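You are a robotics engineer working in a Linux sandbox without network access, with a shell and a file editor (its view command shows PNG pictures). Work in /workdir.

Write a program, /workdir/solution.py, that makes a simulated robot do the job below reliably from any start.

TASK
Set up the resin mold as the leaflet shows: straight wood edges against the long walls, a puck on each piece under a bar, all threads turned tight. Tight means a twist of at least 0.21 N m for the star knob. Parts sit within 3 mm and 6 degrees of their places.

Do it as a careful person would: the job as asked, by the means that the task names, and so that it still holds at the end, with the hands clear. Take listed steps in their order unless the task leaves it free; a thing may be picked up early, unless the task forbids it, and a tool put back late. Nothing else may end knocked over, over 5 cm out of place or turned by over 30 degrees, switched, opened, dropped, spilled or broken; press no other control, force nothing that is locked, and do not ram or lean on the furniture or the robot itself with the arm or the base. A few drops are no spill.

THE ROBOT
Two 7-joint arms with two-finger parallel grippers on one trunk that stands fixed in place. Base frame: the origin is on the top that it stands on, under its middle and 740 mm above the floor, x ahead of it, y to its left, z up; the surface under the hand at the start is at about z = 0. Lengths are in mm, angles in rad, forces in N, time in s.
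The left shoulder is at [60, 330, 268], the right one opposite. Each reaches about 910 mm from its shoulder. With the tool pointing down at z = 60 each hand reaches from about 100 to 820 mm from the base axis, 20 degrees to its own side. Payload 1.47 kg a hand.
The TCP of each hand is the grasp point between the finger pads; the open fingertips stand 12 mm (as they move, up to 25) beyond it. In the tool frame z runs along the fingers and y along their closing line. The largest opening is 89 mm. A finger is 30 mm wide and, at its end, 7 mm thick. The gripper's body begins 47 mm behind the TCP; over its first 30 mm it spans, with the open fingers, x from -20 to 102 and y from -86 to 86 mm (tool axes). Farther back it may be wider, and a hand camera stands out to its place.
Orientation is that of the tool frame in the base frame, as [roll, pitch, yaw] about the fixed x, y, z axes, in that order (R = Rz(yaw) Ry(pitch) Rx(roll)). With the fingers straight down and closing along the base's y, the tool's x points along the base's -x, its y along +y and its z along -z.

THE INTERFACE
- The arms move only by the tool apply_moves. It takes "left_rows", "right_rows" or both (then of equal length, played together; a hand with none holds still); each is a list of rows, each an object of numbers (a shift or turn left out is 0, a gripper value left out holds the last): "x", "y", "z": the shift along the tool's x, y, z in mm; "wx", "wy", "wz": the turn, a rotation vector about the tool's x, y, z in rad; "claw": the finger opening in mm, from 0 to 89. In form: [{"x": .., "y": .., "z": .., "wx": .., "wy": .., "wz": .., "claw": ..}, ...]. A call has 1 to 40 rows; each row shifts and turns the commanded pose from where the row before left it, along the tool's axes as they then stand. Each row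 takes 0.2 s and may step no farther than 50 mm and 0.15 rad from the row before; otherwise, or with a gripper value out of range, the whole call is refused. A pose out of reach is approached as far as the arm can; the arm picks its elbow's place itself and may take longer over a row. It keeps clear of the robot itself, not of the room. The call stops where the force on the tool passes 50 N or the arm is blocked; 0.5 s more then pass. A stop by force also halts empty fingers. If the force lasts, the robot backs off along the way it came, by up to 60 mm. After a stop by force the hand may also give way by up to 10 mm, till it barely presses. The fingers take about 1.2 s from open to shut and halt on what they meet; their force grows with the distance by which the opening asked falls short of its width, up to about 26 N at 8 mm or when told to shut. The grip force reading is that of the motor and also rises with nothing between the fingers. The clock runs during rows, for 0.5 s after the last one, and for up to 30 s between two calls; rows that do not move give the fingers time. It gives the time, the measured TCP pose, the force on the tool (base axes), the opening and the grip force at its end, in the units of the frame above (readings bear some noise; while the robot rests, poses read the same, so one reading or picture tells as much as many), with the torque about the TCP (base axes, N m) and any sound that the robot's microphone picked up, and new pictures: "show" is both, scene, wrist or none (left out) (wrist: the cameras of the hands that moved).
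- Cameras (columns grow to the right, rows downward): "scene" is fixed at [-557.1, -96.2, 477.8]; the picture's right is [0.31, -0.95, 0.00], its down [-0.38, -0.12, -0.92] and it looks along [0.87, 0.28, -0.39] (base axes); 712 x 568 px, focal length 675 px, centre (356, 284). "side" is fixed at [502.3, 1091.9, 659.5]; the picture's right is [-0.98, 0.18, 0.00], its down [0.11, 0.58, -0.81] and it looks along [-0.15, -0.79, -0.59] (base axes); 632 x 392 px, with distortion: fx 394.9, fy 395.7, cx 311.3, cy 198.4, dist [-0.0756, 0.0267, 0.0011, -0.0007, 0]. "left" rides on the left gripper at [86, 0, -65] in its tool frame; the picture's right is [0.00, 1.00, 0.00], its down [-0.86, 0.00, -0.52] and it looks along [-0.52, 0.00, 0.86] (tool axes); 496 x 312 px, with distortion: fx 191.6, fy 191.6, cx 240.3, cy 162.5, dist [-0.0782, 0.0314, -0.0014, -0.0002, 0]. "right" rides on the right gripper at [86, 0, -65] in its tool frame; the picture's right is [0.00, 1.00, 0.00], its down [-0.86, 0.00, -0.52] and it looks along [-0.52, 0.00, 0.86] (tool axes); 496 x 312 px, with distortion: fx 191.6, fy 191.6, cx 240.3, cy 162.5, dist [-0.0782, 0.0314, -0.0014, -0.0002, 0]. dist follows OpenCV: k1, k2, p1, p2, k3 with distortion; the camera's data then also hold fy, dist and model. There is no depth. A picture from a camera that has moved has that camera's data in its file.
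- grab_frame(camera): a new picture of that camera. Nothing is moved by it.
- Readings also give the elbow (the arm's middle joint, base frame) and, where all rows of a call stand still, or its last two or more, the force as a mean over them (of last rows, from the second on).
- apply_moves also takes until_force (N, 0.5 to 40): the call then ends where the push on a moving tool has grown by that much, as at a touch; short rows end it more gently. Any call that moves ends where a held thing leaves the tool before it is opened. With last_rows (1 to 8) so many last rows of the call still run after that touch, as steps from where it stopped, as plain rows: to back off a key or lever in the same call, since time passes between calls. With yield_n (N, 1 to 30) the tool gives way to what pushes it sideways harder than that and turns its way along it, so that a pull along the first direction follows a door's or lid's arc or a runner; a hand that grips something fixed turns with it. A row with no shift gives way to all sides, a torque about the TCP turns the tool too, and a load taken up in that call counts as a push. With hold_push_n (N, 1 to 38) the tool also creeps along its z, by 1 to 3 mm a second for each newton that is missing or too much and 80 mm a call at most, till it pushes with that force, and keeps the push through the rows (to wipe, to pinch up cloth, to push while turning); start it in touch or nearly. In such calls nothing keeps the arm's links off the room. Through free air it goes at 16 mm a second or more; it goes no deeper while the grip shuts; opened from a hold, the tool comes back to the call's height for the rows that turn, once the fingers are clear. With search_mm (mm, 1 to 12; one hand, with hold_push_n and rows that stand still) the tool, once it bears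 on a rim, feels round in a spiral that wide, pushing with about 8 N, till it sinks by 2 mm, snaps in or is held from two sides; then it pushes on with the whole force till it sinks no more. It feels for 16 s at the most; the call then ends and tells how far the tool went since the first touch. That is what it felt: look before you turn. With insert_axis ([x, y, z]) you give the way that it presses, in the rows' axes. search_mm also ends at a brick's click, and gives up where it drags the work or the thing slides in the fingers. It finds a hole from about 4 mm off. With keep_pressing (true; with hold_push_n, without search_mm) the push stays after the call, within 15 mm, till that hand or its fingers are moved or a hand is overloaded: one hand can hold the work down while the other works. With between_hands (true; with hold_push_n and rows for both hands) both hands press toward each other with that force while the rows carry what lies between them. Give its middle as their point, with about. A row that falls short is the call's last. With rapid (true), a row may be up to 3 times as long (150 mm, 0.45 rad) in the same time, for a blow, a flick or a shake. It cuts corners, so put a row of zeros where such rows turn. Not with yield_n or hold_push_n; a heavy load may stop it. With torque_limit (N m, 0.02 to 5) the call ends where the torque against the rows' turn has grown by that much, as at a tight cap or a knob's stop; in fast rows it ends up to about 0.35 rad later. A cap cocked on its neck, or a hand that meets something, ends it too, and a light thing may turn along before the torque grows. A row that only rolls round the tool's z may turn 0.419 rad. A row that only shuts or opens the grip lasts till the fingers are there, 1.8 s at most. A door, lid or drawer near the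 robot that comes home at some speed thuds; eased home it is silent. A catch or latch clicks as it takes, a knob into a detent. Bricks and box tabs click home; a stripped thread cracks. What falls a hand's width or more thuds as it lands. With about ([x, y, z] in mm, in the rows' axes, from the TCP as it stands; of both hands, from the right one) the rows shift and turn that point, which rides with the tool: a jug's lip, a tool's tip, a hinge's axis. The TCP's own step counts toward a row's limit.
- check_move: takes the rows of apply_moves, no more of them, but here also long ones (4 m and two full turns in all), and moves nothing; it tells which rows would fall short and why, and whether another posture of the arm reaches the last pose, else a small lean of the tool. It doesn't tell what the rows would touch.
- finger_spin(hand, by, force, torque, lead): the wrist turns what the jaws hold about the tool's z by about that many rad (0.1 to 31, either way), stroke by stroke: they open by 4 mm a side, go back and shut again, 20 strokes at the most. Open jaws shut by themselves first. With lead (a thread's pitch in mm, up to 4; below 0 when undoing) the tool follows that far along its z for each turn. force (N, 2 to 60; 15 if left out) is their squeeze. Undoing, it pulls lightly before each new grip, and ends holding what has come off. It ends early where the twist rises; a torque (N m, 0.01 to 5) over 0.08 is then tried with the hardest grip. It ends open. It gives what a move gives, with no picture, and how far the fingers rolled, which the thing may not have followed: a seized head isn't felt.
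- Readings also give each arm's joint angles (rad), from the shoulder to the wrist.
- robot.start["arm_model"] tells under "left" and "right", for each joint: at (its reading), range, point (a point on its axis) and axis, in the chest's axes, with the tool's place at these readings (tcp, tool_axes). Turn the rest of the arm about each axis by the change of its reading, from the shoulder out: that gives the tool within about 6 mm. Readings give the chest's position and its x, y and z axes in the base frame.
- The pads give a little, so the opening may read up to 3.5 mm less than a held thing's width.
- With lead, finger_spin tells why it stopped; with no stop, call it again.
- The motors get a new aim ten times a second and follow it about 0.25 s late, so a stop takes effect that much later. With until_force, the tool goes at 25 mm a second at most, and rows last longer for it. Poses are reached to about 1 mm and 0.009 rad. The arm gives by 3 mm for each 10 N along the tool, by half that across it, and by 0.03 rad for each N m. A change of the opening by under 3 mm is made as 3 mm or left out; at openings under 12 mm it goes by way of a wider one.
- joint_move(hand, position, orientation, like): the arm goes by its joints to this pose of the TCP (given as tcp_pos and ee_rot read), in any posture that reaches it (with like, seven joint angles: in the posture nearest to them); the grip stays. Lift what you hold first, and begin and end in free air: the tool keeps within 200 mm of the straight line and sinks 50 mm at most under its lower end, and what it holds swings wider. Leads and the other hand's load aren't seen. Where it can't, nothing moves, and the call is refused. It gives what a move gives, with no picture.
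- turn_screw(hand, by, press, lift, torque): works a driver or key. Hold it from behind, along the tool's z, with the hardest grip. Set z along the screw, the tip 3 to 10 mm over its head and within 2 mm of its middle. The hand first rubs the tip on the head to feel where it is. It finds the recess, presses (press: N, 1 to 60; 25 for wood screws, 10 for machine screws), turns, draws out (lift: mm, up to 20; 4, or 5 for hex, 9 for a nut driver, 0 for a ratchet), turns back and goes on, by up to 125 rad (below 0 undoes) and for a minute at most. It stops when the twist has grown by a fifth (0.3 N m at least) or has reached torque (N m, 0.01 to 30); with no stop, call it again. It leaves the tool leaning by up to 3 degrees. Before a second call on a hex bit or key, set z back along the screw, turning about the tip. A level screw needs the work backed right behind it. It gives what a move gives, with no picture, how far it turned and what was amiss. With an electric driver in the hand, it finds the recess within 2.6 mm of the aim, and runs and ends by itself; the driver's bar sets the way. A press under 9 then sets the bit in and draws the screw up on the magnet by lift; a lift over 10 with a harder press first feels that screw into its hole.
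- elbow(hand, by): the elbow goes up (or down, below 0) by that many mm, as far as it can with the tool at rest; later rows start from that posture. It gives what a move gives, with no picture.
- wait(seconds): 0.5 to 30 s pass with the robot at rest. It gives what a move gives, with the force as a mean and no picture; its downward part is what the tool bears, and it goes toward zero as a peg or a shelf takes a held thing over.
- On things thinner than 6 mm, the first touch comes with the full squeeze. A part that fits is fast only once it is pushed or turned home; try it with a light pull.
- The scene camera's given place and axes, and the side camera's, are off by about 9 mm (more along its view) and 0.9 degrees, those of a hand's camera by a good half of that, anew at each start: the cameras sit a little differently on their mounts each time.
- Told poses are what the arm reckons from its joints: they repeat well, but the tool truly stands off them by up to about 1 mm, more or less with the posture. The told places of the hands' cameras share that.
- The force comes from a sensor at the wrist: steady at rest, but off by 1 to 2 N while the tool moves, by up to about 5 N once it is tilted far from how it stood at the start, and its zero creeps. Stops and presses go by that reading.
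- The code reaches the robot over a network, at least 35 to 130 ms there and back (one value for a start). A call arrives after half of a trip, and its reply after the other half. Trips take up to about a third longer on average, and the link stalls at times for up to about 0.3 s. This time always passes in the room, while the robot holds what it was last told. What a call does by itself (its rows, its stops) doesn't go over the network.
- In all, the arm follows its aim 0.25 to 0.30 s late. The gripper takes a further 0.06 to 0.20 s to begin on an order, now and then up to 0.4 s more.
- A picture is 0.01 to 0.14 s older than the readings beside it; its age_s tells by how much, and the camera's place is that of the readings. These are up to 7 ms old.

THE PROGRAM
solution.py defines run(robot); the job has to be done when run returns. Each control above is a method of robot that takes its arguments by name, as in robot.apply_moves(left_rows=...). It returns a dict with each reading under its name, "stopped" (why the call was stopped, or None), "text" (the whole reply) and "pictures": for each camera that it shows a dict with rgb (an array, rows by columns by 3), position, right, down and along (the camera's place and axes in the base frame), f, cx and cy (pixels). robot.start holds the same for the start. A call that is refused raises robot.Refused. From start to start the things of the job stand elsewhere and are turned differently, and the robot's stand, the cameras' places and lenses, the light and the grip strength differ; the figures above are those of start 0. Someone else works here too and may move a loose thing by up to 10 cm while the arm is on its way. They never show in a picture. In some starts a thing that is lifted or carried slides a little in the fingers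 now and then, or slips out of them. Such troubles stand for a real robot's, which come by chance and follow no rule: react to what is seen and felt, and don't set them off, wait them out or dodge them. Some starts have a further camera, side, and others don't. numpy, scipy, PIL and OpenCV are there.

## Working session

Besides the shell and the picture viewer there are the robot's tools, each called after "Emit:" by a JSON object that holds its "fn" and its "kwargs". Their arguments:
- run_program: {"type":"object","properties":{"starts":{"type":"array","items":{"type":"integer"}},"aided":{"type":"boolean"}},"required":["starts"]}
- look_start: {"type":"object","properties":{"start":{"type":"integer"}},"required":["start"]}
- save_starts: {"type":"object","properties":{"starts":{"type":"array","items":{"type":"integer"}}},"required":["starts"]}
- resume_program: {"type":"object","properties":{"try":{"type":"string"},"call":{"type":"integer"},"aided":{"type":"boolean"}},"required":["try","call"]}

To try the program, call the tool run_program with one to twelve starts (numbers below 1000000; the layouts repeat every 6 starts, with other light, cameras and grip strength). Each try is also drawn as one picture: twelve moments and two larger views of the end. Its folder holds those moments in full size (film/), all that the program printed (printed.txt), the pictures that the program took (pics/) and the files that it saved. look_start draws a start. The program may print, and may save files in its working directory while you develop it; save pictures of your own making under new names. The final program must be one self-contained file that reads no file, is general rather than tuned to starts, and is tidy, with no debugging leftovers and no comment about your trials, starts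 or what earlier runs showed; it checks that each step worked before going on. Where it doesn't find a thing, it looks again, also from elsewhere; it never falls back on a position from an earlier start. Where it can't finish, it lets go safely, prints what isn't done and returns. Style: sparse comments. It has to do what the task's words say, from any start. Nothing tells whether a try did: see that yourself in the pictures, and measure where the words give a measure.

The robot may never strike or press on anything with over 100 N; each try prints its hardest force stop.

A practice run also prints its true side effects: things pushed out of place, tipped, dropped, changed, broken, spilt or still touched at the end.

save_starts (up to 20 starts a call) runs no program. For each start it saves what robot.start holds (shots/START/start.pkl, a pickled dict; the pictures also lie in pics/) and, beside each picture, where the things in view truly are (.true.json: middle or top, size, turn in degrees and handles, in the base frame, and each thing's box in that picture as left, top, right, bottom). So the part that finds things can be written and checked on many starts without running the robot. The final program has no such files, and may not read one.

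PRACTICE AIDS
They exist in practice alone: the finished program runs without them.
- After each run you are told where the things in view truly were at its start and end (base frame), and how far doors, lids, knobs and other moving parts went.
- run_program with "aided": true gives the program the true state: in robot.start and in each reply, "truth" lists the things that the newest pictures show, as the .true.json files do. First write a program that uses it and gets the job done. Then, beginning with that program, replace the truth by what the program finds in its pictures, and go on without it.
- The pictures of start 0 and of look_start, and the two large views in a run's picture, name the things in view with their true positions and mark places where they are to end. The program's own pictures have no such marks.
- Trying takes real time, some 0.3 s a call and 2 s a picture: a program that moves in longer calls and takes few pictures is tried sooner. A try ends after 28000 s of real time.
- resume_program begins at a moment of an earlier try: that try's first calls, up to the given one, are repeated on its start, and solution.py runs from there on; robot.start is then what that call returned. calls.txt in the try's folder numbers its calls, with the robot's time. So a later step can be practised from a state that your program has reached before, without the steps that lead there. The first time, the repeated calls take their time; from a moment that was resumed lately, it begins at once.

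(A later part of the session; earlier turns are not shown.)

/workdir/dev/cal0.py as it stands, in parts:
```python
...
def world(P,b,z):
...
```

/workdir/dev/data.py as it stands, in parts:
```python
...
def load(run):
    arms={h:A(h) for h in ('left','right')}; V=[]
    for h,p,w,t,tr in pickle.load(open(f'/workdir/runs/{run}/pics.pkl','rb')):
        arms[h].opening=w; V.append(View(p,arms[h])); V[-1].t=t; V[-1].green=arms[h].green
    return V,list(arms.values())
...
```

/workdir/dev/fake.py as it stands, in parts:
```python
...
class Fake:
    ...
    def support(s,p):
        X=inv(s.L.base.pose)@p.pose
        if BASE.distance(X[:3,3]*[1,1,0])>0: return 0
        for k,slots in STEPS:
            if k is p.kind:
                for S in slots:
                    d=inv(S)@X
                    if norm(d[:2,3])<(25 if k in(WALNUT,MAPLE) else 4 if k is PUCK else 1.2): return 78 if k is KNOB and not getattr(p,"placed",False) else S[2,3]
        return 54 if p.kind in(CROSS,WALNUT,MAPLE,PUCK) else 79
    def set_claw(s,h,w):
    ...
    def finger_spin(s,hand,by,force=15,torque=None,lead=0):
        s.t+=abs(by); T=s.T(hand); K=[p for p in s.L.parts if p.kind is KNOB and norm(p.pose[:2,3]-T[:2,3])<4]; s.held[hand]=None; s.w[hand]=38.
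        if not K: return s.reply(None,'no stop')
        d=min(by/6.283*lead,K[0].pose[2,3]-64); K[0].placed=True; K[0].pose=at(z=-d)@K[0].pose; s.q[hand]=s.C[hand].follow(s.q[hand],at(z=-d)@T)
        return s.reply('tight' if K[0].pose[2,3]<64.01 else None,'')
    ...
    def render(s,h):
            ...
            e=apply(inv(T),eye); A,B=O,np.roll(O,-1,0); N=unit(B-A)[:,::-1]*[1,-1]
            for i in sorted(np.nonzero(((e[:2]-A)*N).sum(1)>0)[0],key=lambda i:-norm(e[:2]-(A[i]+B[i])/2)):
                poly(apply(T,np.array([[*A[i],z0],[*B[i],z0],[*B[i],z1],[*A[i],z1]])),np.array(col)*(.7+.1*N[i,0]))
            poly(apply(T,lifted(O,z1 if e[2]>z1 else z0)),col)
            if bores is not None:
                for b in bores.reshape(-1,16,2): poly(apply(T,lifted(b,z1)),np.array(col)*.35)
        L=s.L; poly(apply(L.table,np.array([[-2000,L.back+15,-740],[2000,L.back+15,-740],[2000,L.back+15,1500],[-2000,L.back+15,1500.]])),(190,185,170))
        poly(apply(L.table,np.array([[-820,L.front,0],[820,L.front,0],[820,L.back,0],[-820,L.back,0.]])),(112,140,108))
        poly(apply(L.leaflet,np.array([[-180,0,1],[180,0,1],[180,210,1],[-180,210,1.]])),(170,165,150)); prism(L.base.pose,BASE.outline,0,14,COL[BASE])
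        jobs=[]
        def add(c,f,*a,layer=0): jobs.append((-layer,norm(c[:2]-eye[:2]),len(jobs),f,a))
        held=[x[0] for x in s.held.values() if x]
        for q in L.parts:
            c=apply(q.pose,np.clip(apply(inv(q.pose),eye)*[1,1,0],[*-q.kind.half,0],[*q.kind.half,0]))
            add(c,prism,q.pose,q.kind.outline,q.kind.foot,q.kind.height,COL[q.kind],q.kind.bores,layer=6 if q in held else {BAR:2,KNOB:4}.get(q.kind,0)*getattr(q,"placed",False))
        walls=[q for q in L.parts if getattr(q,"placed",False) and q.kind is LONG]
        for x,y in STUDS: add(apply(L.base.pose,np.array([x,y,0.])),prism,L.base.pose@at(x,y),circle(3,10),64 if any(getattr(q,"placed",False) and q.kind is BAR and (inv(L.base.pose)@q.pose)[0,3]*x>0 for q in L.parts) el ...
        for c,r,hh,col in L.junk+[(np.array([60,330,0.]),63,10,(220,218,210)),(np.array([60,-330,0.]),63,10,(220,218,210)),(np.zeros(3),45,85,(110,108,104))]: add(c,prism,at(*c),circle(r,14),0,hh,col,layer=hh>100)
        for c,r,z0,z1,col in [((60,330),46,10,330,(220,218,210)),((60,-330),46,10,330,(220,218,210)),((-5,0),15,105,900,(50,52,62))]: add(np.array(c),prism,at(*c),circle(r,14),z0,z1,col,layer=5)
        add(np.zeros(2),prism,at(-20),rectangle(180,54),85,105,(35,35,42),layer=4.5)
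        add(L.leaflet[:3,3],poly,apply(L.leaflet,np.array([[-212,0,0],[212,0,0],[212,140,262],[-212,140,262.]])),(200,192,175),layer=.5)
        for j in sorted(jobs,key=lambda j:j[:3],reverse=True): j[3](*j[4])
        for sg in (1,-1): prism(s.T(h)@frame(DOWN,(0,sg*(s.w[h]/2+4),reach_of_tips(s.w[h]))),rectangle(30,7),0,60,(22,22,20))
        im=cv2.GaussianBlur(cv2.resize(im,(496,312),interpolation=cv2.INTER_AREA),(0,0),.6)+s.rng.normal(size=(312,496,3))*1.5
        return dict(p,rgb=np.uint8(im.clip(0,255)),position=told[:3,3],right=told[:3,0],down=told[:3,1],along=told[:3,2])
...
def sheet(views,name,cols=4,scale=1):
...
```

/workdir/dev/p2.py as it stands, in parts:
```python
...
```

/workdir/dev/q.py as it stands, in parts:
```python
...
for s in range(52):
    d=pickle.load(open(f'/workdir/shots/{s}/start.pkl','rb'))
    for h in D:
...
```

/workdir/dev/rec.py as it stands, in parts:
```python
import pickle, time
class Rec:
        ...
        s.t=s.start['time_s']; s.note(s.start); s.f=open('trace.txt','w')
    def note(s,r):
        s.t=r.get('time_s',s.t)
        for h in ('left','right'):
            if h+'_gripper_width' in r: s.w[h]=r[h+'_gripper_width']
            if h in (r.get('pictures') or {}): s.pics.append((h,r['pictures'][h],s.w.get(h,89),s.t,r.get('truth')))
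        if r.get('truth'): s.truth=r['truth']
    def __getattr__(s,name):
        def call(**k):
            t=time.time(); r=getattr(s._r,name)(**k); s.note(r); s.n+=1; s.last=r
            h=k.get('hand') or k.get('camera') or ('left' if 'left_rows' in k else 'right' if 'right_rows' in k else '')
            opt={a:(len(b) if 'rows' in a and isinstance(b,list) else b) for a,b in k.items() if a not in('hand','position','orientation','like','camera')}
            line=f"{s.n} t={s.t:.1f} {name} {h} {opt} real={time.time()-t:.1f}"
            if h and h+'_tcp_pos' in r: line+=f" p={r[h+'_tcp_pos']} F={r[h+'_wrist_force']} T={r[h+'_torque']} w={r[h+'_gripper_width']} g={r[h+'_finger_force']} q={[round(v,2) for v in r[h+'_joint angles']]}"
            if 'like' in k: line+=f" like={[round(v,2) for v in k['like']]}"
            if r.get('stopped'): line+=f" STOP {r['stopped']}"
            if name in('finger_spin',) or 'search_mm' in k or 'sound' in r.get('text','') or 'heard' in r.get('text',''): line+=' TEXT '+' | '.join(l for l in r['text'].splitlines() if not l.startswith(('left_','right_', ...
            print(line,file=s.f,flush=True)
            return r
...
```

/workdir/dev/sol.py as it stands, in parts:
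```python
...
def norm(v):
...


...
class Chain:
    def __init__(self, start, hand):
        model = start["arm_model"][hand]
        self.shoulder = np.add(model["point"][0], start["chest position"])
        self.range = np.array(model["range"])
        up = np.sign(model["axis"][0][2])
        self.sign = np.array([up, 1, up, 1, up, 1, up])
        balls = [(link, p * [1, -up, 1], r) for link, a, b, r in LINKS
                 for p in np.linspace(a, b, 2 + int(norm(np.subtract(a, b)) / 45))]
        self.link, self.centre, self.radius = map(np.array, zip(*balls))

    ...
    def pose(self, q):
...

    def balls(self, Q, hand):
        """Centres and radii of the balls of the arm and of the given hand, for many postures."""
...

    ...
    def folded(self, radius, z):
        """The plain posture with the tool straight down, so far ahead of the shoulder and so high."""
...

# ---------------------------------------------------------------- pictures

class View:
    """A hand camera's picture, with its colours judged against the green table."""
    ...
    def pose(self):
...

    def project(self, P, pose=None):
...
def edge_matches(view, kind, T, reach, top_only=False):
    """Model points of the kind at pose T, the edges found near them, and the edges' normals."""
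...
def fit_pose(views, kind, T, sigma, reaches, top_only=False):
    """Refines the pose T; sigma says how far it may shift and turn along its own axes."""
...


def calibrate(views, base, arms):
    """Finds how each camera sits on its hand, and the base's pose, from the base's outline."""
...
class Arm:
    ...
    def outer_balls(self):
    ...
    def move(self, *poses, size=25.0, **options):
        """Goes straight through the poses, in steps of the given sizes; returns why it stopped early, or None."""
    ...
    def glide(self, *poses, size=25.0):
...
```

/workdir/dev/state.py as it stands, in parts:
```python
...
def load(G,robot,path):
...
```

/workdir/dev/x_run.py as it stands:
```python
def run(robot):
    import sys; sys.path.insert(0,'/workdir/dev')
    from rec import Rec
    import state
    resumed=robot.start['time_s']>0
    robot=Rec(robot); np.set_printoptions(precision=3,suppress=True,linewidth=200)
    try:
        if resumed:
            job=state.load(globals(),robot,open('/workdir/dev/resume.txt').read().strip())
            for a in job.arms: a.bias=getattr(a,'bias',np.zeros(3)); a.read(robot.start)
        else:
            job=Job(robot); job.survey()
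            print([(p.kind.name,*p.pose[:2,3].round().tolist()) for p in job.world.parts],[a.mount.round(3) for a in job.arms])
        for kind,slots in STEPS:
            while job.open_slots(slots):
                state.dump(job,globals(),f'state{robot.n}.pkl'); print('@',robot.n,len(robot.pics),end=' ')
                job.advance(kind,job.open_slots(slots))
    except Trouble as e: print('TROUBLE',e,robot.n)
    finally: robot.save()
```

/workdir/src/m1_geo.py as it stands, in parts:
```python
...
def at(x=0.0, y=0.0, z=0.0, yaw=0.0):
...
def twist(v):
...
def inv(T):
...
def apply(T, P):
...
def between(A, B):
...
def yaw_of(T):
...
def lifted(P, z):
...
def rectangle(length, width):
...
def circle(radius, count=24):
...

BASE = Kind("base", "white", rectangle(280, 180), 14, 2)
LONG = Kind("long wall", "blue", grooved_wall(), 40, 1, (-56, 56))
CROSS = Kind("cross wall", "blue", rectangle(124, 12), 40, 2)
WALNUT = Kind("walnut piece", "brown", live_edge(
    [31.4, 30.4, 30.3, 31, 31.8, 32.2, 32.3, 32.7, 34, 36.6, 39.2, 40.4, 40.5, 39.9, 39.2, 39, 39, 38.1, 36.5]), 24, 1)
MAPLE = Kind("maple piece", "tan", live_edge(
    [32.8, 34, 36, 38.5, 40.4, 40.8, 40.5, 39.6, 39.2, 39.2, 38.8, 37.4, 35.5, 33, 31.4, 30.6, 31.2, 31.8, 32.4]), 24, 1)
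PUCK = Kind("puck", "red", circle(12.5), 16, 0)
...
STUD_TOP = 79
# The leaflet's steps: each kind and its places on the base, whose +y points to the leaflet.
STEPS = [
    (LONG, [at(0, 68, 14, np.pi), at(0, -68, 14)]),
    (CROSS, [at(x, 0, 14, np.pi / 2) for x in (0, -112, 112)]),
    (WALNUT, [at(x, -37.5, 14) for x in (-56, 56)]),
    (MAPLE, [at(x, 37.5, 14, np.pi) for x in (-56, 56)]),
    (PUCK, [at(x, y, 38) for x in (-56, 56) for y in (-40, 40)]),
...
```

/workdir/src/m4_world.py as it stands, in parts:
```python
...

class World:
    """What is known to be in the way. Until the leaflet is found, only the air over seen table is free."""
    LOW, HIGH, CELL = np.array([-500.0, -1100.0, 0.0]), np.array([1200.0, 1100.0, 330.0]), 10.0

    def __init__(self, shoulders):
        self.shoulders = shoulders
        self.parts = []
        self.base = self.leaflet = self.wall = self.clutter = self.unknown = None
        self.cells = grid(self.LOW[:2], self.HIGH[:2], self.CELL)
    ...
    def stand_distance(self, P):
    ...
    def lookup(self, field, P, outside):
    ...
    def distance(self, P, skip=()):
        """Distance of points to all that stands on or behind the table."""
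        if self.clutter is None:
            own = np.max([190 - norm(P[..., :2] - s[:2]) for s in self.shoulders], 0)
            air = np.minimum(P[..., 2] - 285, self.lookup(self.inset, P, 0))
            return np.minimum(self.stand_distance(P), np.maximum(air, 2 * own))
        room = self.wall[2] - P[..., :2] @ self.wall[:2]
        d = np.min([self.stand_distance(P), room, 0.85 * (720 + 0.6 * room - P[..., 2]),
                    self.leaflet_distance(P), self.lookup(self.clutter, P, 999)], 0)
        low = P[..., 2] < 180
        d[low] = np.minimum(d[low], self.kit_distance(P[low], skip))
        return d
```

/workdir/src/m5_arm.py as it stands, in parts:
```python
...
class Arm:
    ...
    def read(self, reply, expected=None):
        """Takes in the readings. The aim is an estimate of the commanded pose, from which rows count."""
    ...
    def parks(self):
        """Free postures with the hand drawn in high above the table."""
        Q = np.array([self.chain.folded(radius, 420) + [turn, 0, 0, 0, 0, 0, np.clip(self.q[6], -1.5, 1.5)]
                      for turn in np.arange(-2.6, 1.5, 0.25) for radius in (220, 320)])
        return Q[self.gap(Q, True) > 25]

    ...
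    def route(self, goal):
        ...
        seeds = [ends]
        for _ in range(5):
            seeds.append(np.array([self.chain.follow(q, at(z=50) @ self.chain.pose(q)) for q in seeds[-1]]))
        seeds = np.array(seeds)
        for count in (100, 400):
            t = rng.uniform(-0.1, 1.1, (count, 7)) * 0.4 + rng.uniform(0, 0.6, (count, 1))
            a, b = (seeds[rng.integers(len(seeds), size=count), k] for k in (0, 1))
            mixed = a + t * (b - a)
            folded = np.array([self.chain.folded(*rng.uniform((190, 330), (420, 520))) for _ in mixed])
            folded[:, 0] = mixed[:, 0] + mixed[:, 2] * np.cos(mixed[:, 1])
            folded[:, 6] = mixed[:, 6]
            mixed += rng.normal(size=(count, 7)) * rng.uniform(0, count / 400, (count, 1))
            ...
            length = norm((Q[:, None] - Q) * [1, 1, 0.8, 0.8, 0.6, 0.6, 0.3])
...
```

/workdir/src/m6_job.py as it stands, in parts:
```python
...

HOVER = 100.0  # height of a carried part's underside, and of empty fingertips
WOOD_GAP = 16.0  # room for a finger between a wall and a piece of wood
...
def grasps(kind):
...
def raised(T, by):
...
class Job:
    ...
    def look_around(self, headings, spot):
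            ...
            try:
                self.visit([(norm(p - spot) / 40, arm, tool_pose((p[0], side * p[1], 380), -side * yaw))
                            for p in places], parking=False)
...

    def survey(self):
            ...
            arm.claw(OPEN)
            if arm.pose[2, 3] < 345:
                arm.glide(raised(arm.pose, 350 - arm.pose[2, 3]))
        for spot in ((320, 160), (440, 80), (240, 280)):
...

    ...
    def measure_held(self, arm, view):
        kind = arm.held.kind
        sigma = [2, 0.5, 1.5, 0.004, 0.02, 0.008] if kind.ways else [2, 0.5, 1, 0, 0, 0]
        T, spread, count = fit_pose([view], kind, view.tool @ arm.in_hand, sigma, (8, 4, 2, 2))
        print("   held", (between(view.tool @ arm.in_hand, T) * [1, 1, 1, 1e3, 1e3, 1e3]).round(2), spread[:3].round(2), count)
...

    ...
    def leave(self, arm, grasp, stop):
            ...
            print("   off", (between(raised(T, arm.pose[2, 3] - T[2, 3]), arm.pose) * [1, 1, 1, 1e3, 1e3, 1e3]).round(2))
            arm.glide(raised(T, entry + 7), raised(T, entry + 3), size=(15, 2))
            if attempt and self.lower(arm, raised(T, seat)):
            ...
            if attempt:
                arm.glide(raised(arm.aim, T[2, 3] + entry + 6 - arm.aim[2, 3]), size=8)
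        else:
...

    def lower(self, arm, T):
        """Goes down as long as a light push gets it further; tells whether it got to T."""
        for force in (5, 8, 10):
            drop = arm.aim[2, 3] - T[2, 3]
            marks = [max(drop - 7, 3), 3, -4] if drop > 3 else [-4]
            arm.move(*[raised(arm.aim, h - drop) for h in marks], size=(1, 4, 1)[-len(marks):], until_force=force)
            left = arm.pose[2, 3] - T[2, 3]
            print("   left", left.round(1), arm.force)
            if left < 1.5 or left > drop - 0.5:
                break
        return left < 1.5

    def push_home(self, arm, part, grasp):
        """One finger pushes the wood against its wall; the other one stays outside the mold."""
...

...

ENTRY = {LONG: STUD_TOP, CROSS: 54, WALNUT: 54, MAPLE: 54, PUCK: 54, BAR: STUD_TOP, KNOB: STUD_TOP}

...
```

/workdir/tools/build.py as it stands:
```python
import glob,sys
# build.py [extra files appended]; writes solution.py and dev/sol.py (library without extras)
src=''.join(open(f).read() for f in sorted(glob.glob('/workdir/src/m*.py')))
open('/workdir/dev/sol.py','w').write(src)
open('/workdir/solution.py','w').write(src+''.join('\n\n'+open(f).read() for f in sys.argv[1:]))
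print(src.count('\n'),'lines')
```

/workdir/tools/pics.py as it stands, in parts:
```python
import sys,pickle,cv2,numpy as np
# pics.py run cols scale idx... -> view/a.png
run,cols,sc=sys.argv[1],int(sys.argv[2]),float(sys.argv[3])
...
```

View /workdir/runs/016_start3/film.png

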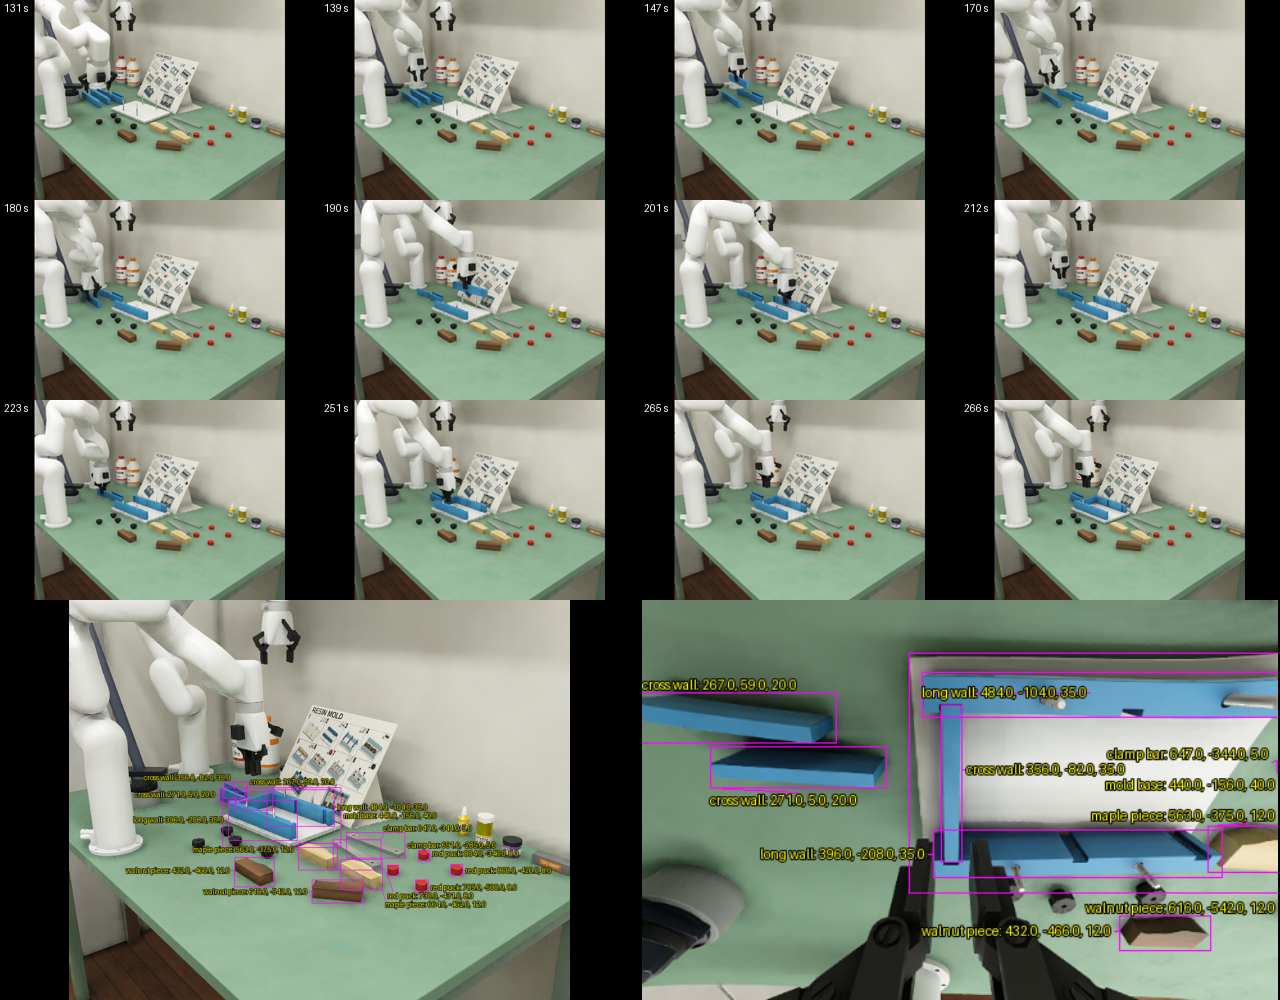

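```bash
cd /workdir; python - <<'E'
import pickle,cv2,numpy as np
c=[]
for s in range(52):
    d=pickle.load(open(f'shots/{s}/start.pkl','rb'))
    for cam in ('side','scene'):
        p=d['pictures'].get(cam)
        if p is None: continue
        n=np.array([.707,.707 if s%6==3 else -.707,0]); t=np.array([-n[1],n[0],0])
        P=np.array([n*450+t*a+[0,0,z] for a in range(-600,600,100) for z in (700,800)])
        X=(P-p['position'])@np.array([p['right'],p['down'],p['along']]).T; u=X[:,:2]/X[:,2:]*p['f']+[p['cx'],p['cy']]; h,w=p['rgb'].shape[:2]
        c.append((int(((u>0)&(u<[w,h])).all(1).sum()),s,cam,p['position'].round(),p['rgb']))
c.sort(key=lambda x:-x[0]); print([x[:3] for x in c[:14]])
pick=[x for x in c if x[1]%6==3][:2]+[x for x in c if x[1]%6!=3][:4]
ims=[cv2.putText(cv2.resize(x[4],(632,392)),f'{x[1]} {x[2]} {x[3]}',(4,14),0,.5,(255,0,0),1) for x in pick]
cv2.imwrite('view/a.png',np.vstack([np.hstack(ims[i:i+2]) for i in (0,2,4)])[...,::-1])
E
```

```text
[(15, 19, 'side'), (15, 25, 'side'), (14, 49, 'side'), (9, 26, 'side'), (8, 45, 'side'), (4, 27, 'side'), (2, 8, 'side'), (2, 9, 'side'), (2, 38, 'side'), (1, 1, 'side'), (1, 15, 'side'), (1, 33, 'side'), (1, 48, 'side'), (1, 51, 'scene')]
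```

View /workdir/view/a.png

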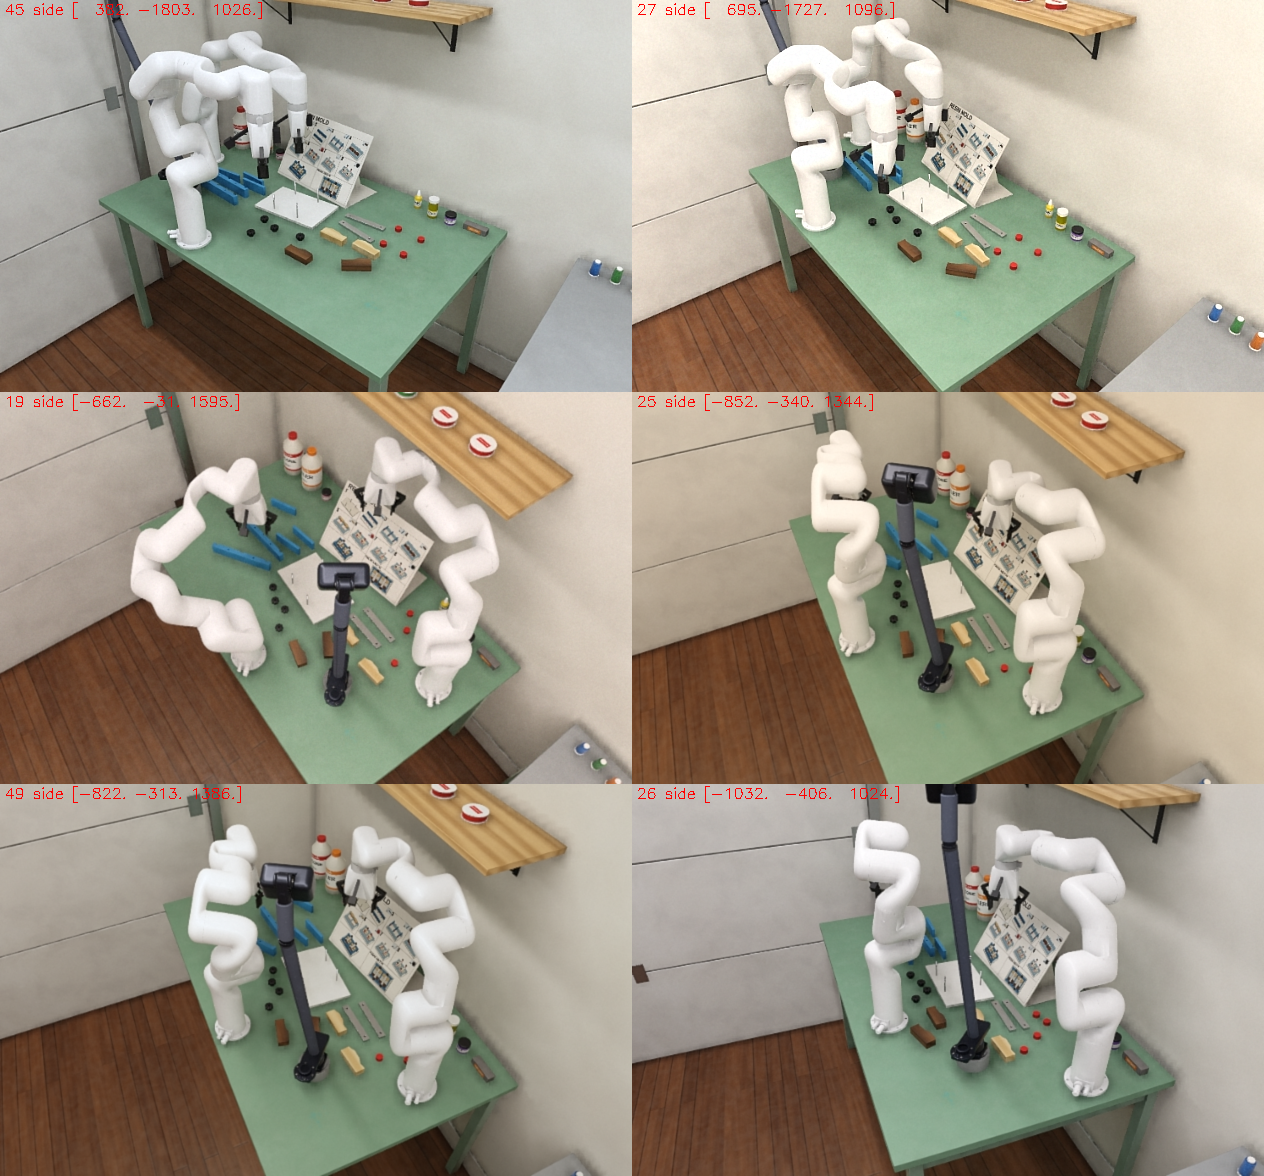

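```bash
cd /workdir; cat > dev/q.py <<'E'
import pickle,cv2,numpy as np
np.set_printoptions(precision=0,suppress=True)
def ray(s,u):
    p=pickle.load(open(f'/workdir/shots/{s}/start.pkl','rb'))['pictures']['side']; h,w=p['rgb'].shape[:2]
    u=np.array(u,float)*[w/632,h/392]
    x=cv2.undistortPoints(u[None,None],np.array([[p['f'],0,p['cx']],[0,p.get('fy',p['f']),p['cy']],[0,0,1]]),np.array(p['dist']))[0,0]
    d=x[0]*p['right']+x[1]*p['down']+p['along']; return p['position'],d/np.linalg.norm(d)
def tri(*obs):
    A=0;b=0
    for s,u in obs:
        o,d=ray(s,u); M=np.eye(3)-np.outer(d,d); A=A+M; b=b+M@o
    return np.linalg.solve(A,b)
def onwall(s,u,n,off):
    o,d=ray(s,u); return o+d*(off-o[:2]@n)/(d[:2]@n)
n=np.array([.707,-.707]); t=np.array([.707,.707])
for P in (tri((25,(552,61)),(49,(566,65)),(19,(573,85))),tri((25,(481,89)),(49,(490,95)),(19,(508,124)))): print(P,P[:2]@n,P[:2]@t)
for off in (550,590): print('L1 bracket foot',onwall(25,(513,105),n,off),'corner',onwall(25,(552,61),n,off),'L2',onwall(26,(525,59),n,off),onwall(26,(568,12),n,off))
n=np.array([.707,.707])
for off in (550,590): print('L3',onwall(45,(452,51),n,off),onwall(45,(492,11),n,off),onwall(27,(464,58),n,off),onwall(27,(503,19),n,off))
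import sys; sys.path.insert(0,'/workdir/dev')
import state,sol
class R: pass
job=state.load(vars(sol),R(),'/workdir/runs/011_start3/state67.pkl'); np.set_printoptions(precision=3); print(job.world.wall)
a=job.arms[0]; q=np.array([.15,-.47,.03,1.94,0,1.68,-1.5]); C,r=a.chain.balls(q[None],a.outer_balls()); C=C[0]
i=np.argsort(-C[:,2]-r)[:4]; print(np.c_[C[i],r[i],job.world.wall[2]-C[i,:2]@job.world.wall[:2]])
print(a.q, a.pose[:3,3])
E
python dev/q.py
```

```text
[ 347. -528.  742.] 618.7034880195787 -127.68012849999137
[ 231. -374.  692.] 427.7666985288294 -101.04622054982856
L1 bracket foot [ 311. -467.  617.] corner [ 266. -512.  780.] L2 [ 417. -361.  611.] [ 341. -437.  762.]
L1 bracket foot [ 362. -472.  585.] corner [ 315. -520.  755.] L2 [ 476. -359.  594.] [ 396. -438.  751.]
L3 [ 989. -212.  632.] [1070. -292.  774.] [ 996. -218.  631.] [1071. -293.  769.]
L3 [1005. -171.  622.] [1088. -253.  768.] [1005. -171.  617.] [1082. -248.  759.]
[  0.707   0.707 579.828]
[[297.954 256.633 664.256  43.    187.675]
 [337.559 262.26  664.099  43.    155.691]
 [377.164 267.888 663.943  43.    123.707]
 [309.382 320.615 665.139  35.    134.353]]
[ 0.648 -0.48  -0.002  1.941  0.005  1.679 -1.503] [314.6 136.4 420.1]
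```

```bash
cd /workdir
python - <<'E'
s=open('src/m1_geo.py').read()
s=s.replace('rectangle(280, 180), 14, 2)','rectangle(280, 180), 15, 2)')
a=s.index('STEPS = ['); 
s=s[:a]+s[a:].replace(', 14, ',', 15, ').replace(', 14)',', 15)').replace(', 38)',', 39)').replace(', 54, ',', 55, ').replace(', 64)',', 65)')
open('src/m1_geo.py','w').write(s)
s=open('src/m4_world.py').read()
s=s.replace('''            air = np.minimum(P[..., 2] - 285, self.lookup(self.inset, P, 0))
''','''            air = np.minimum(P[..., 2] - 280, headroom(P, self.lookup(self.inset, P, 0)))
''')
s=s.replace('''        room = self.wall[2] - P[..., :2] @ self.wall[:2]
        d = np.min([self.stand_distance(P), room, 0.85 * (720 + 0.6 * room - P[..., 2]),
''','''        d = np.min([self.stand_distance(P), headroom(P, self.wall[2] - P[..., :2] @ self.wall[:2]),
''')
s=s.replace('''class World:''','''def headroom(P, room):
    """Distance to the room's wall and the shelf on it, for points that far from the wall."""
    return np.minimum(room, 0.86 * (570 + 0.6 * room - P[..., 2]))


class World:''')
open('src/m4_world.py','w').write(s)
s=open('src/m5_arm.py').read()
s=s.replace("folded(radius, 420)","folded(radius, 325)").replace("rng.uniform((190, 330), (420, 520))","rng.uniform((200, 260), (420, 400))").replace("for radius in (220, 320)","for radius in (230, 320)")
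open('src/m5_arm.py','w').write(s)
s=open('src/m6_job.py').read()
s=s.replace("side * p[1], 380)","side * p[1], 330)").replace("arm.pose[2, 3] < 345","arm.pose[2, 3] < 325").replace("raised(arm.pose, 350 -","raised(arm.pose, 330 -")
s=s.replace("ENTRY = {LONG: STUD_TOP, CROSS: 54, WALNUT: 54, MAPLE: 54, PUCK: 54,","ENTRY = {LONG: STUD_TOP, CROSS: 55, WALNUT: 55, MAPLE: 55, PUCK: 55,")
open('src/m6_job.py','w').write(s)
s=open('dev/fake.py').read()
s=s.replace("BASE.outline,0,14,","BASE.outline,0,15,").replace("return 54 if","return 55 if").replace("K[0].pose[2,3]-64","K[0].pose[2,3]-65").replace("<64.01","<65.01").replace("circle(3,10),64 if","circle(3,10),65 if").replace("else 54 if any","else 55 if any").replace("else 14,79","else 15,79")
open('dev/fake.py','w').write(s)
s=open('dev/rec.py').read()
s=s.replace("s.t,r.get('truth')))","s.t,s.ctx()))").replace("    def note(s,r):","""    job=None
    def ctx(s):
        j=s.job
        if j is None: return None
        return dict(mount={a.name:a.mount.copy() for a in j.arms},green={a.name:a.green.copy() for a in j.arms},held={a.name:a.held and (a.held.kind.name,a.in_hand.copy()) for a in j.arms},
                    base=j.world.base,parts=[(p.kind.name,p.pose.copy(),p.slot) for p in j.world.parts],call=s.n+1,stack=[f.name for f in traceback.extract_stack()[-10:-4]])
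    def note(s,r):""").replace("import pickle, time","import pickle, time, traceback")
s=s.replace("if name in('finger_spin',) or","if 'leant' in r.get('text','') or name in('finger_spin',) or")
open('dev/rec.py','w').write(s)
s=open('dev/x_run.py').read()
s=s.replace("job=Job(robot); job.survey()","robot.job=job=Job(robot); job.survey()").replace("            job=state.load(","            robot.job=job=state.load(")
open('dev/x_run.py','w').write(s)
s=open('dev/data.py').read()
s=s.replace("""        arms[h].opening=w; V.append(View(p,arms[h])); V[-1].t=t;""","""        if isinstance(tr,dict): arms[h].mount=tr['mount'][h].copy(); arms[h].green=tr['green'][h]
        arms[h].opening=w; V.append(View(p,arms[h])); V[-1].ctx=tr; V[-1].t=t;""")
s+='''KINDS={k.name:k for k,_ in STEPS}
def overlay(v,items,reach=3,k=2.5,top_only=False):
    im=cv2.resize(np.uint8(v.rgb*(0.6+0.4*v.clear[...,None])),None,fx=k,fy=k,interpolation=cv2.INTER_CUBIC)
    for kind,T in items:
        for z in (kind.foot,kind.height):
            for u in v.project(apply(T,lifted(kind.points,z))): cv2.circle(im,np.int32((u+.5)*k-.5+.5).tolist(),0,(255,255,0),1)
        P,u,n=edge_matches(v,kind,T,reach,top_only)
        for x in u: cv2.circle(im,np.int32((x+.5)*k-.5+.5).tolist(),1,(255,0,0),-1)
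    return im
'''
open('dev/data.py','w').write(s)
E
python tools/build.py dev/x_run.py; cat > dev/q.py <<'E'
from data import *
import state,sol
V,arms=load('011_start3'); V2,arms2=load('015_start3')
class R: pass
job=state.load(vars(sol),R(),'/workdir/runs/011_start3/state67.pkl')
B=job.world.base
for h in (14,15):
    BASE.height=h
    for a in arms: a.mount[:]=0
    T,sp,n=calibrate(V[:18],B,arms); T,sp,n=calibrate(V[:18],T,arms); print(h,T[:2,3],yaw_of(T),n,[a.mount*[1,1,1,1e3,1e3,1e3] for a in arms])
    for a,b in zip(arms,arms2): b.mount[:]=a.mount
    for i,k,P in [(1,LONG,(159,47)),(2,LONG,(159,47)),(6,LONG,(118,-6)),(7,LONG,(118,-6)),(11,CROSS,(158,116)),(12,CROSS,(158,116))]:
        p=min(job.world.parts,key=lambda p:norm(p.pose[:2,3]-P)); F,sp,n=fit_pose([V2[i]],k,p.pose,[3,3,3,0,0,.04],(6,3,2,2)); print('   ',i,F[:3,3],sp[:3],n)
v=V2[13]; H=v.tool@inv(job.grasps[CROSS][0].pose)
sheet([overlay(V2[i],[(CROSS,V2[i].tool@inv(job.grasps[CROSS][0].pose)@at(z=-5.5))],k=3.4)[150:1060,550:1150] for i in (13,14)],'a',2)
E
cd dev; python q.py
```

```text
1350 lines
14 [ 439.343 -155.945] -0.7049470505903805 3583 [array([ 4.398, -2.022, 10.931, -4.532,  5.539,  2.626]), array([-0.194,  0.842,  1.697, -8.562, -2.122, -0.331])]
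    1 [158.248  46.692   0.334] [0.408 0.068 0.536] 272
    2 [158.335  46.759  -0.499] [0.278 0.065 0.375] 213
    6 [118.722  -6.519  -0.144] [0.334 0.07  0.479] 288
    7 [118.454  -6.234  -0.521] [0.23  0.055 0.265] 279
    11 [157.875 115.894   0.286] [0.431 0.097 1.081] 133
    12 [158.272 115.637  -1.047] [0.375 0.076 1.015] 124
15 [ 439.285 -155.963] -0.7048365587991022 3580 [array([ 4.404, -2.042,  9.959, -5.269,  5.596,  2.392]), array([ -0.218,   0.381,   0.683, -10.416,  -2.156,  -0.103])]
    1 [157.869  47.099   1.245] [0.386 0.068 0.521] 271
    2 [157.853  47.276   0.241] [0.283 0.065 0.399] 211
    6 [119.083  -6.899   0.779] [0.326 0.07  0.473] 288
    7 [118.962  -6.792   0.399] [0.216 0.055 0.268] 280
    11 [157.477 116.188   0.932] [0.44  0.097 1.142] 133
    12 [157.787 116.013  -0.63 ] [0.378 0.074 1.085] 123
```

View /workdir/view/a.png

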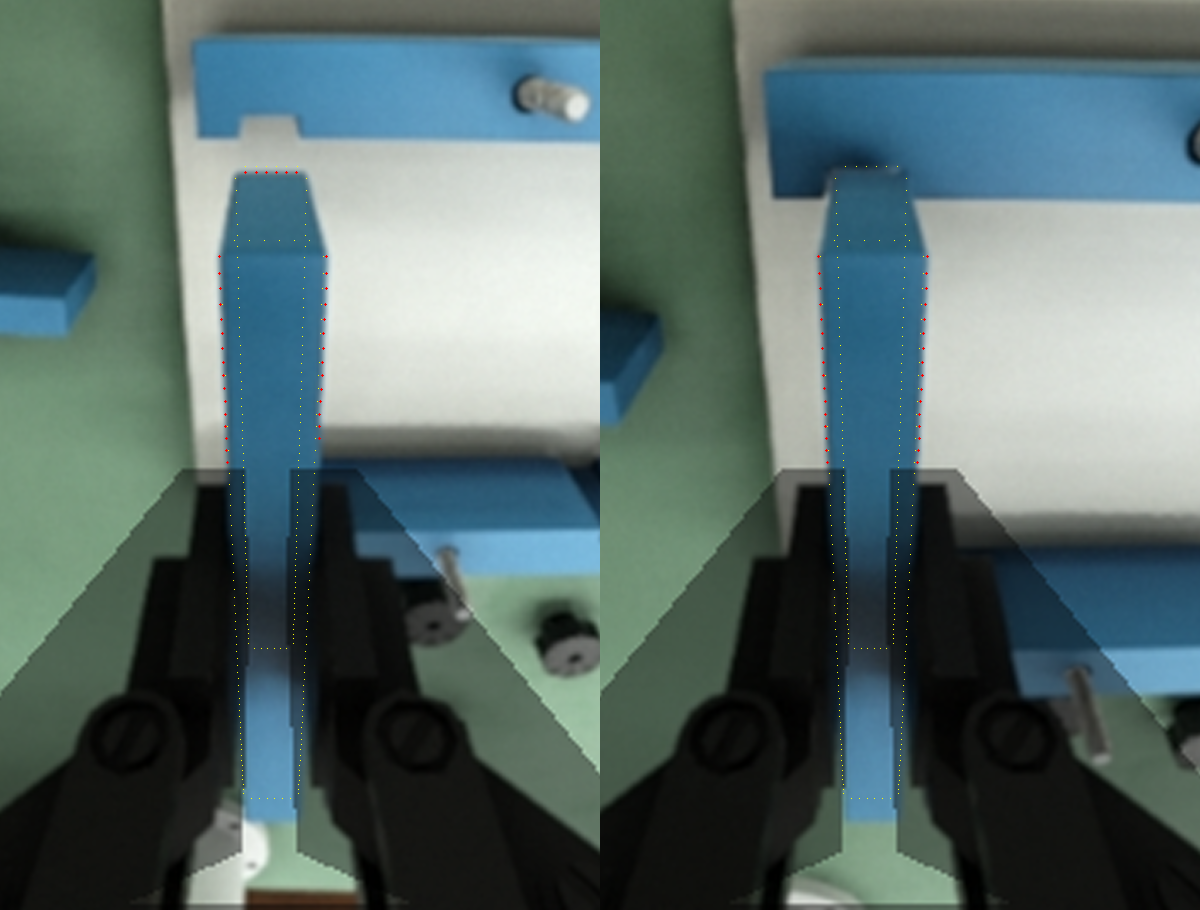

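```bash
cd /workdir; sed -i 's/rectangle(280, 180), 15, 2)/rectangle(280, 180), 14.5, 2)/' src/m1_geo.py; python tools/build.py dev/x_run.py; cat > dev/q.py <<'E'
from data import *
import state,sol
V,arms=load('011_start3'); V2,arms2=load('015_start3')
class R: pass
job=state.load(vars(sol),R(),'/workdir/runs/011_start3/state67.pkl')
B=job.world.base
T,sp,n=calibrate(V[:18],B,arms); T,sp,n=calibrate(V[:18],T,arms)
for a,b in zip(arms,arms2): b.mount[:]=a.mount
for i,k,off in ((3,LONG,0),(4,LONG,0),(8,LONG,16),(8,LONG,-16),(13,CROSS,0),(14,CROSS,0),(15,CROSS,0)):
    v=V2[i]; g=[g for g in job.grasps[k] if abs(g.pose[0,3]-off)<1]
    for G in g[:2 if k is LONG else 1]:
      H=v.tool@inv(G.pose)
      for p in (0,-.08,.08):
        T,sp,n=fit_pose([v],k,v.tool@twist([0,0,0,0,p,0])@inv(G.pose),[3,.5,2.5,.004,.06,.008],(12,6,3,2))
        print(i,p,between(H,T)*[1,1,1,1e3,1e3,1e3],sp*[1,1,1,1e3,1e3,1e3],n)
E
cd dev; python q.py | cut -c1-150
```

```text
1350 lines
3 0 [ 0.023 -0.338  0.103  0.842  5.95   3.531] [0.261 0.162 0.259 3.821 3.427 1.032] 126
3 -0.08 [-0.035 -0.336  0.096  0.938  6.72   3.55 ] [0.258 0.162 0.269 3.82  3.493 1.056] 127
3 0.08 [ 0.08  -0.336  0.106  0.729  5.149  3.451] [0.266 0.163 0.25  3.821 3.382 1.044] 126
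3 0 [ 0.001  0.341  0.102 -0.839 -6.363  3.559] [0.266 0.163 0.263 3.821 3.501 1.044] 127
3 -0.08 [ 0.056  0.341  0.117 -0.939 -7.247  3.587] [0.26  0.162 0.272 3.82  3.528 1.058] 128
3 0.08 [-0.062  0.34   0.092 -0.739 -5.38   3.485] [0.269 0.163 0.25  3.821 3.406 1.043] 127
4 0 [ 0.035 -0.307  0.135  0.76   5.89   3.051] [0.26  0.164 0.259 3.821 3.433 1.089] 124
4 -0.08 [-0.034 -0.309  0.145  0.849  6.967  3.147] [0.257 0.163 0.269 3.82  3.507 1.101] 124
4 0.08 [ 0.092 -0.306  0.123  0.672  5.016  2.979] [0.266 0.164 0.248 3.821 3.357 1.094] 123
4 0 [-0.003  0.307  0.098 -0.762 -6.134  3.047] [0.262 0.164 0.26  3.822 3.446 1.098] 121
4 -0.08 [ 0.051  0.308  0.108 -0.848 -6.966  3.076] [0.257 0.164 0.27  3.82  3.502 1.125] 123
4 0.08 [-0.069  0.305  0.096 -0.674 -5.229  2.971] [0.267 0.164 0.247 3.821 3.356 1.103] 120
8 0 [-1.81  -0.106  0.079  0.259 13.604  0.013] [0.323 0.166 0.262 3.821 2.902 0.967] 127
8 -0.08 [-1.861 -0.109  0.089  0.255 14.25   0.04 ] [0.31  0.165 0.279 3.82  2.934 0.985] 127
8 0.08 [-1.738 -0.106  0.094  0.264 12.952 -0.008] [0.336 0.166 0.247 3.821 2.919 0.983] 126
8 0 [ 0.009  0.103 -0.72  -0.254 -8.06  -0.061] [3.    0.158 0.437 3.825 7.468 1.08 ] 84
8 -0.08 [ 3.474  0.104 -0.693 -0.255 -8.779 -0.075] [2.989 0.158 0.487 3.824 7.138 1.048] 89
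8 0.08 [-3.263  0.1   -0.763 -0.255 -6.142 -0.184] [2.984 0.158 0.498 3.824 7.706 1.124] 87
8 0 [-0.008 -0.105 -0.73   0.26   7.504 -0.038] [3.    0.158 0.417 3.825 7.06  1.036] 88
8 -0.08 [-3.474 -0.104 -0.682  0.253  8.513 -0.112] [2.989 0.158 0.469 3.824 6.923 1.025] 87
8 0.08 [ 3.264 -0.109 -0.783  0.27   6.026  0.071] [2.984 0.157 0.471 3.824 6.993 1.037] 87
8 0 [  1.868   0.101   0.041  -0.255 -14.029  -0.001] [0.341 0.165 0.269 3.822 3.043 1.025] 117
8 -0.08 [  1.937   0.103   0.041  -0.253 -14.814   0.039] [0.327 0.165 0.286 3.821 3.073 1.044] 118
8 0.08 [  1.805   0.099   0.049  -0.258 -13.408  -0.024] [0.352 0.166 0.251 3.821 3.027 1.032] 117
13 0 [-0.49  -0.112 -1.471  0.324 13.526 -0.792] [0.303 0.287 0.519 3.862 9.902 5.424] 40
13 -0.08 [-0.567 -0.11  -1.578  0.29  17.152 -0.781] [0.274 0.283 0.535 3.853 9.983 5.47 ] 40
13 0.08 [-0.38  -0.119 -1.306  0.361  9.013 -0.688] [ 0.341  0.292  0.519  3.872 10.223  5.439] 40
14 0 [ 0.217 -0.103 -1.451  0.263 17.217 -0.579] [ 2.77   0.279  0.788  3.858 17.953  5.318] 36
14 -0.08 [-1.741 -0.101 -1.979  0.235  9.143 -0.725] [ 2.694  0.284  0.986  3.851 17.7    5.535] 34
14 0.08 [ 2.169 -0.096 -0.896  0.27  24.672 -0.782] [ 2.826  0.281  0.618  3.867 18.868  5.427] 36
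15 0 [-0.604 -0.042 -5.688  0.109  9.684 -0.333] [ 0.318  0.282  0.551  3.859 10.6    5.364] 44
15 -0.08 [ -0.715  -0.031  -1.716   0.055 106.21   -0.57 ] [ 0.274  0.284  1.84   3.864 41.996  5.813] 40
15 0.08 [-0.48  -0.035 -5.438  0.098  4.63  -0.499] [ 0.369  0.292  0.568  3.871 11.237  5.462] 44
```

```bash
cd /workdir; python - <<'E'
s=open('src/m6_job.py').read()
s=s.replace("sigma = [2, 0.5, 1.5, 0.004, 0.02, 0.008] if kind.ways else [2, 0.5, 1, 0, 0, 0]","sigma = [3, 0.5, 2.5, 0.004, 0.05, 0.008] if kind.ways else [3, 0.5, 2, 0, 0, 0]")
s=s.replace("view.tool @ arm.in_hand, sigma, (8, 4, 2, 2))","view.tool @ arm.in_hand, sigma, (12, 6, 3, 2))")
old=s[s.index("    def lower"):s.index("    def push_home")]
new='''    def lower(self, arm, T):
        """Goes down as long as a light push gets it further; tells whether it got to about T."""
        for force in (5, 8, 10):
            drop = arm.aim[2, 3] - T[2, 3]
            marks = [max(drop - 8, 6), 6, -6] if drop > 6 else [-6]
            arm.move(*[raised(arm.aim, h - drop) for h in marks], size=(1.2, 4, 1.5)[-len(marks):], until_force=force)
            left = arm.pose[2, 3] - T[2, 3]
            print("   left", left.round(1), arm.force)
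            if left < 2 or left > drop - 0.6 or (left < 10 and force > 5):
                break
        return left < 10

'''
s=s.replace(old,new)
s=s.replace("arm.glide(raised(T, entry + 7), raised(T, entry + 3), size=(15, 2))","arm.move(raised(T, entry + 10), raised(T, entry + 4), size=(5, 2), until_force=6)")
s=s.replace("T[2, 3] + entry + 6 - arm.aim[2, 3]), size=8)","T[2, 3] + entry + 12 - arm.aim[2, 3]), size=8)")
s=s.replace("HOVER = 100.0","HOVER = 105.0")
open('src/m6_job.py','w').write(s)
E
python tools/build.py dev/x_run.py; cd dev; export OMP_NUM_THREADS=1 OPENBLAS_NUM_THREADS=1; (timeout 560 python -u p2.py 1 > /tmp/a.txt 2>&1 &  timeout 560 python -u p2.py 3 > /tmp/b.txt 2>&1; wait); cat /tmp/a.txt /tmp/b.txt | grep -v "^   " | cut -c1-250 | grep -v "slot [0-9]"; grep -A12 -m1 "^puck" /tmp/b.txt
```

```text
1350 lines
FAIL right [ 0.675  0.288  0.096  1.92   0.599  0.9   -1.7  ] [-1.85  -0.866  0.     2.447  0.     1.561 -1.5  ] [400.027 115.923 171.341] [  -3.386 -551.093  325.   ] other [568.026 346.626 190.897] [ 0.019  0.056  0.103  2.174 -0.658  0.818  1.605]
FAIL right [ 0.675  0.288  0.096  1.92   0.599  0.9   -1.7  ] [-2.1   -0.866  0.     2.447  0.     1.561 -1.5  ] [400.027 115.923 171.341] [ -56.115 -528.538  325.   ] other [568.026 346.626 190.897] [ 0.019  0.056  0.103  2.174 -0.658  0.818  1.605]
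FAIL right [ 0.675  0.288  0.096  1.92   0.599  0.9   -1.7  ] [-2.35  -0.866  0.     2.447  0.     1.561 -1.5  ] [400.027 115.923 171.341] [-101.624 -493.639  325.   ] other [568.026 346.626 190.897] [ 0.019  0.056  0.103  2.174 -0.658  0.818  1.605]
survey 55 20 115 26.5 19 1.285533012753462
FAIL left [ 0.742  0.061  0.106  1.662 -0.007  1.421 -2.29 ] [ 0.26  -0.594  0.232  2.267  0.13   1.456 -2.179] [389.601 -40.465 335.371] [320. 160. 330.] other [ 406.555 -448.901  330.092] [-1.003 -0.456  0.531  2.118  0.227  1.429  2.592] [11.251 2
FAIL left [ 0.742  0.061  0.106  1.662 -0.007  1.421 -2.29 ] [ 0.282 -0.591  0.216  2.268  0.121  1.455 -0.599] [389.601 -40.465 335.371] [320. 160. 330.] other [ 280.495 -160.111  329.749] [ 0.698 -0.689 -0.027  2.342 -0.017  1.489 -1.94 ] [11.251 2
survey 51 17 107 21.5 19 1.7994059535562608
TROUBLE no hand can take a walnut piece ['<module>', 'advance']
3 166 47 334 368.1 [('walnut piece', 111.5), ('maple piece', 317.6), ('maple piece', 219.6), ('puck', 456.9), ('puck', 461.1), ('puck', 345.5)]
```

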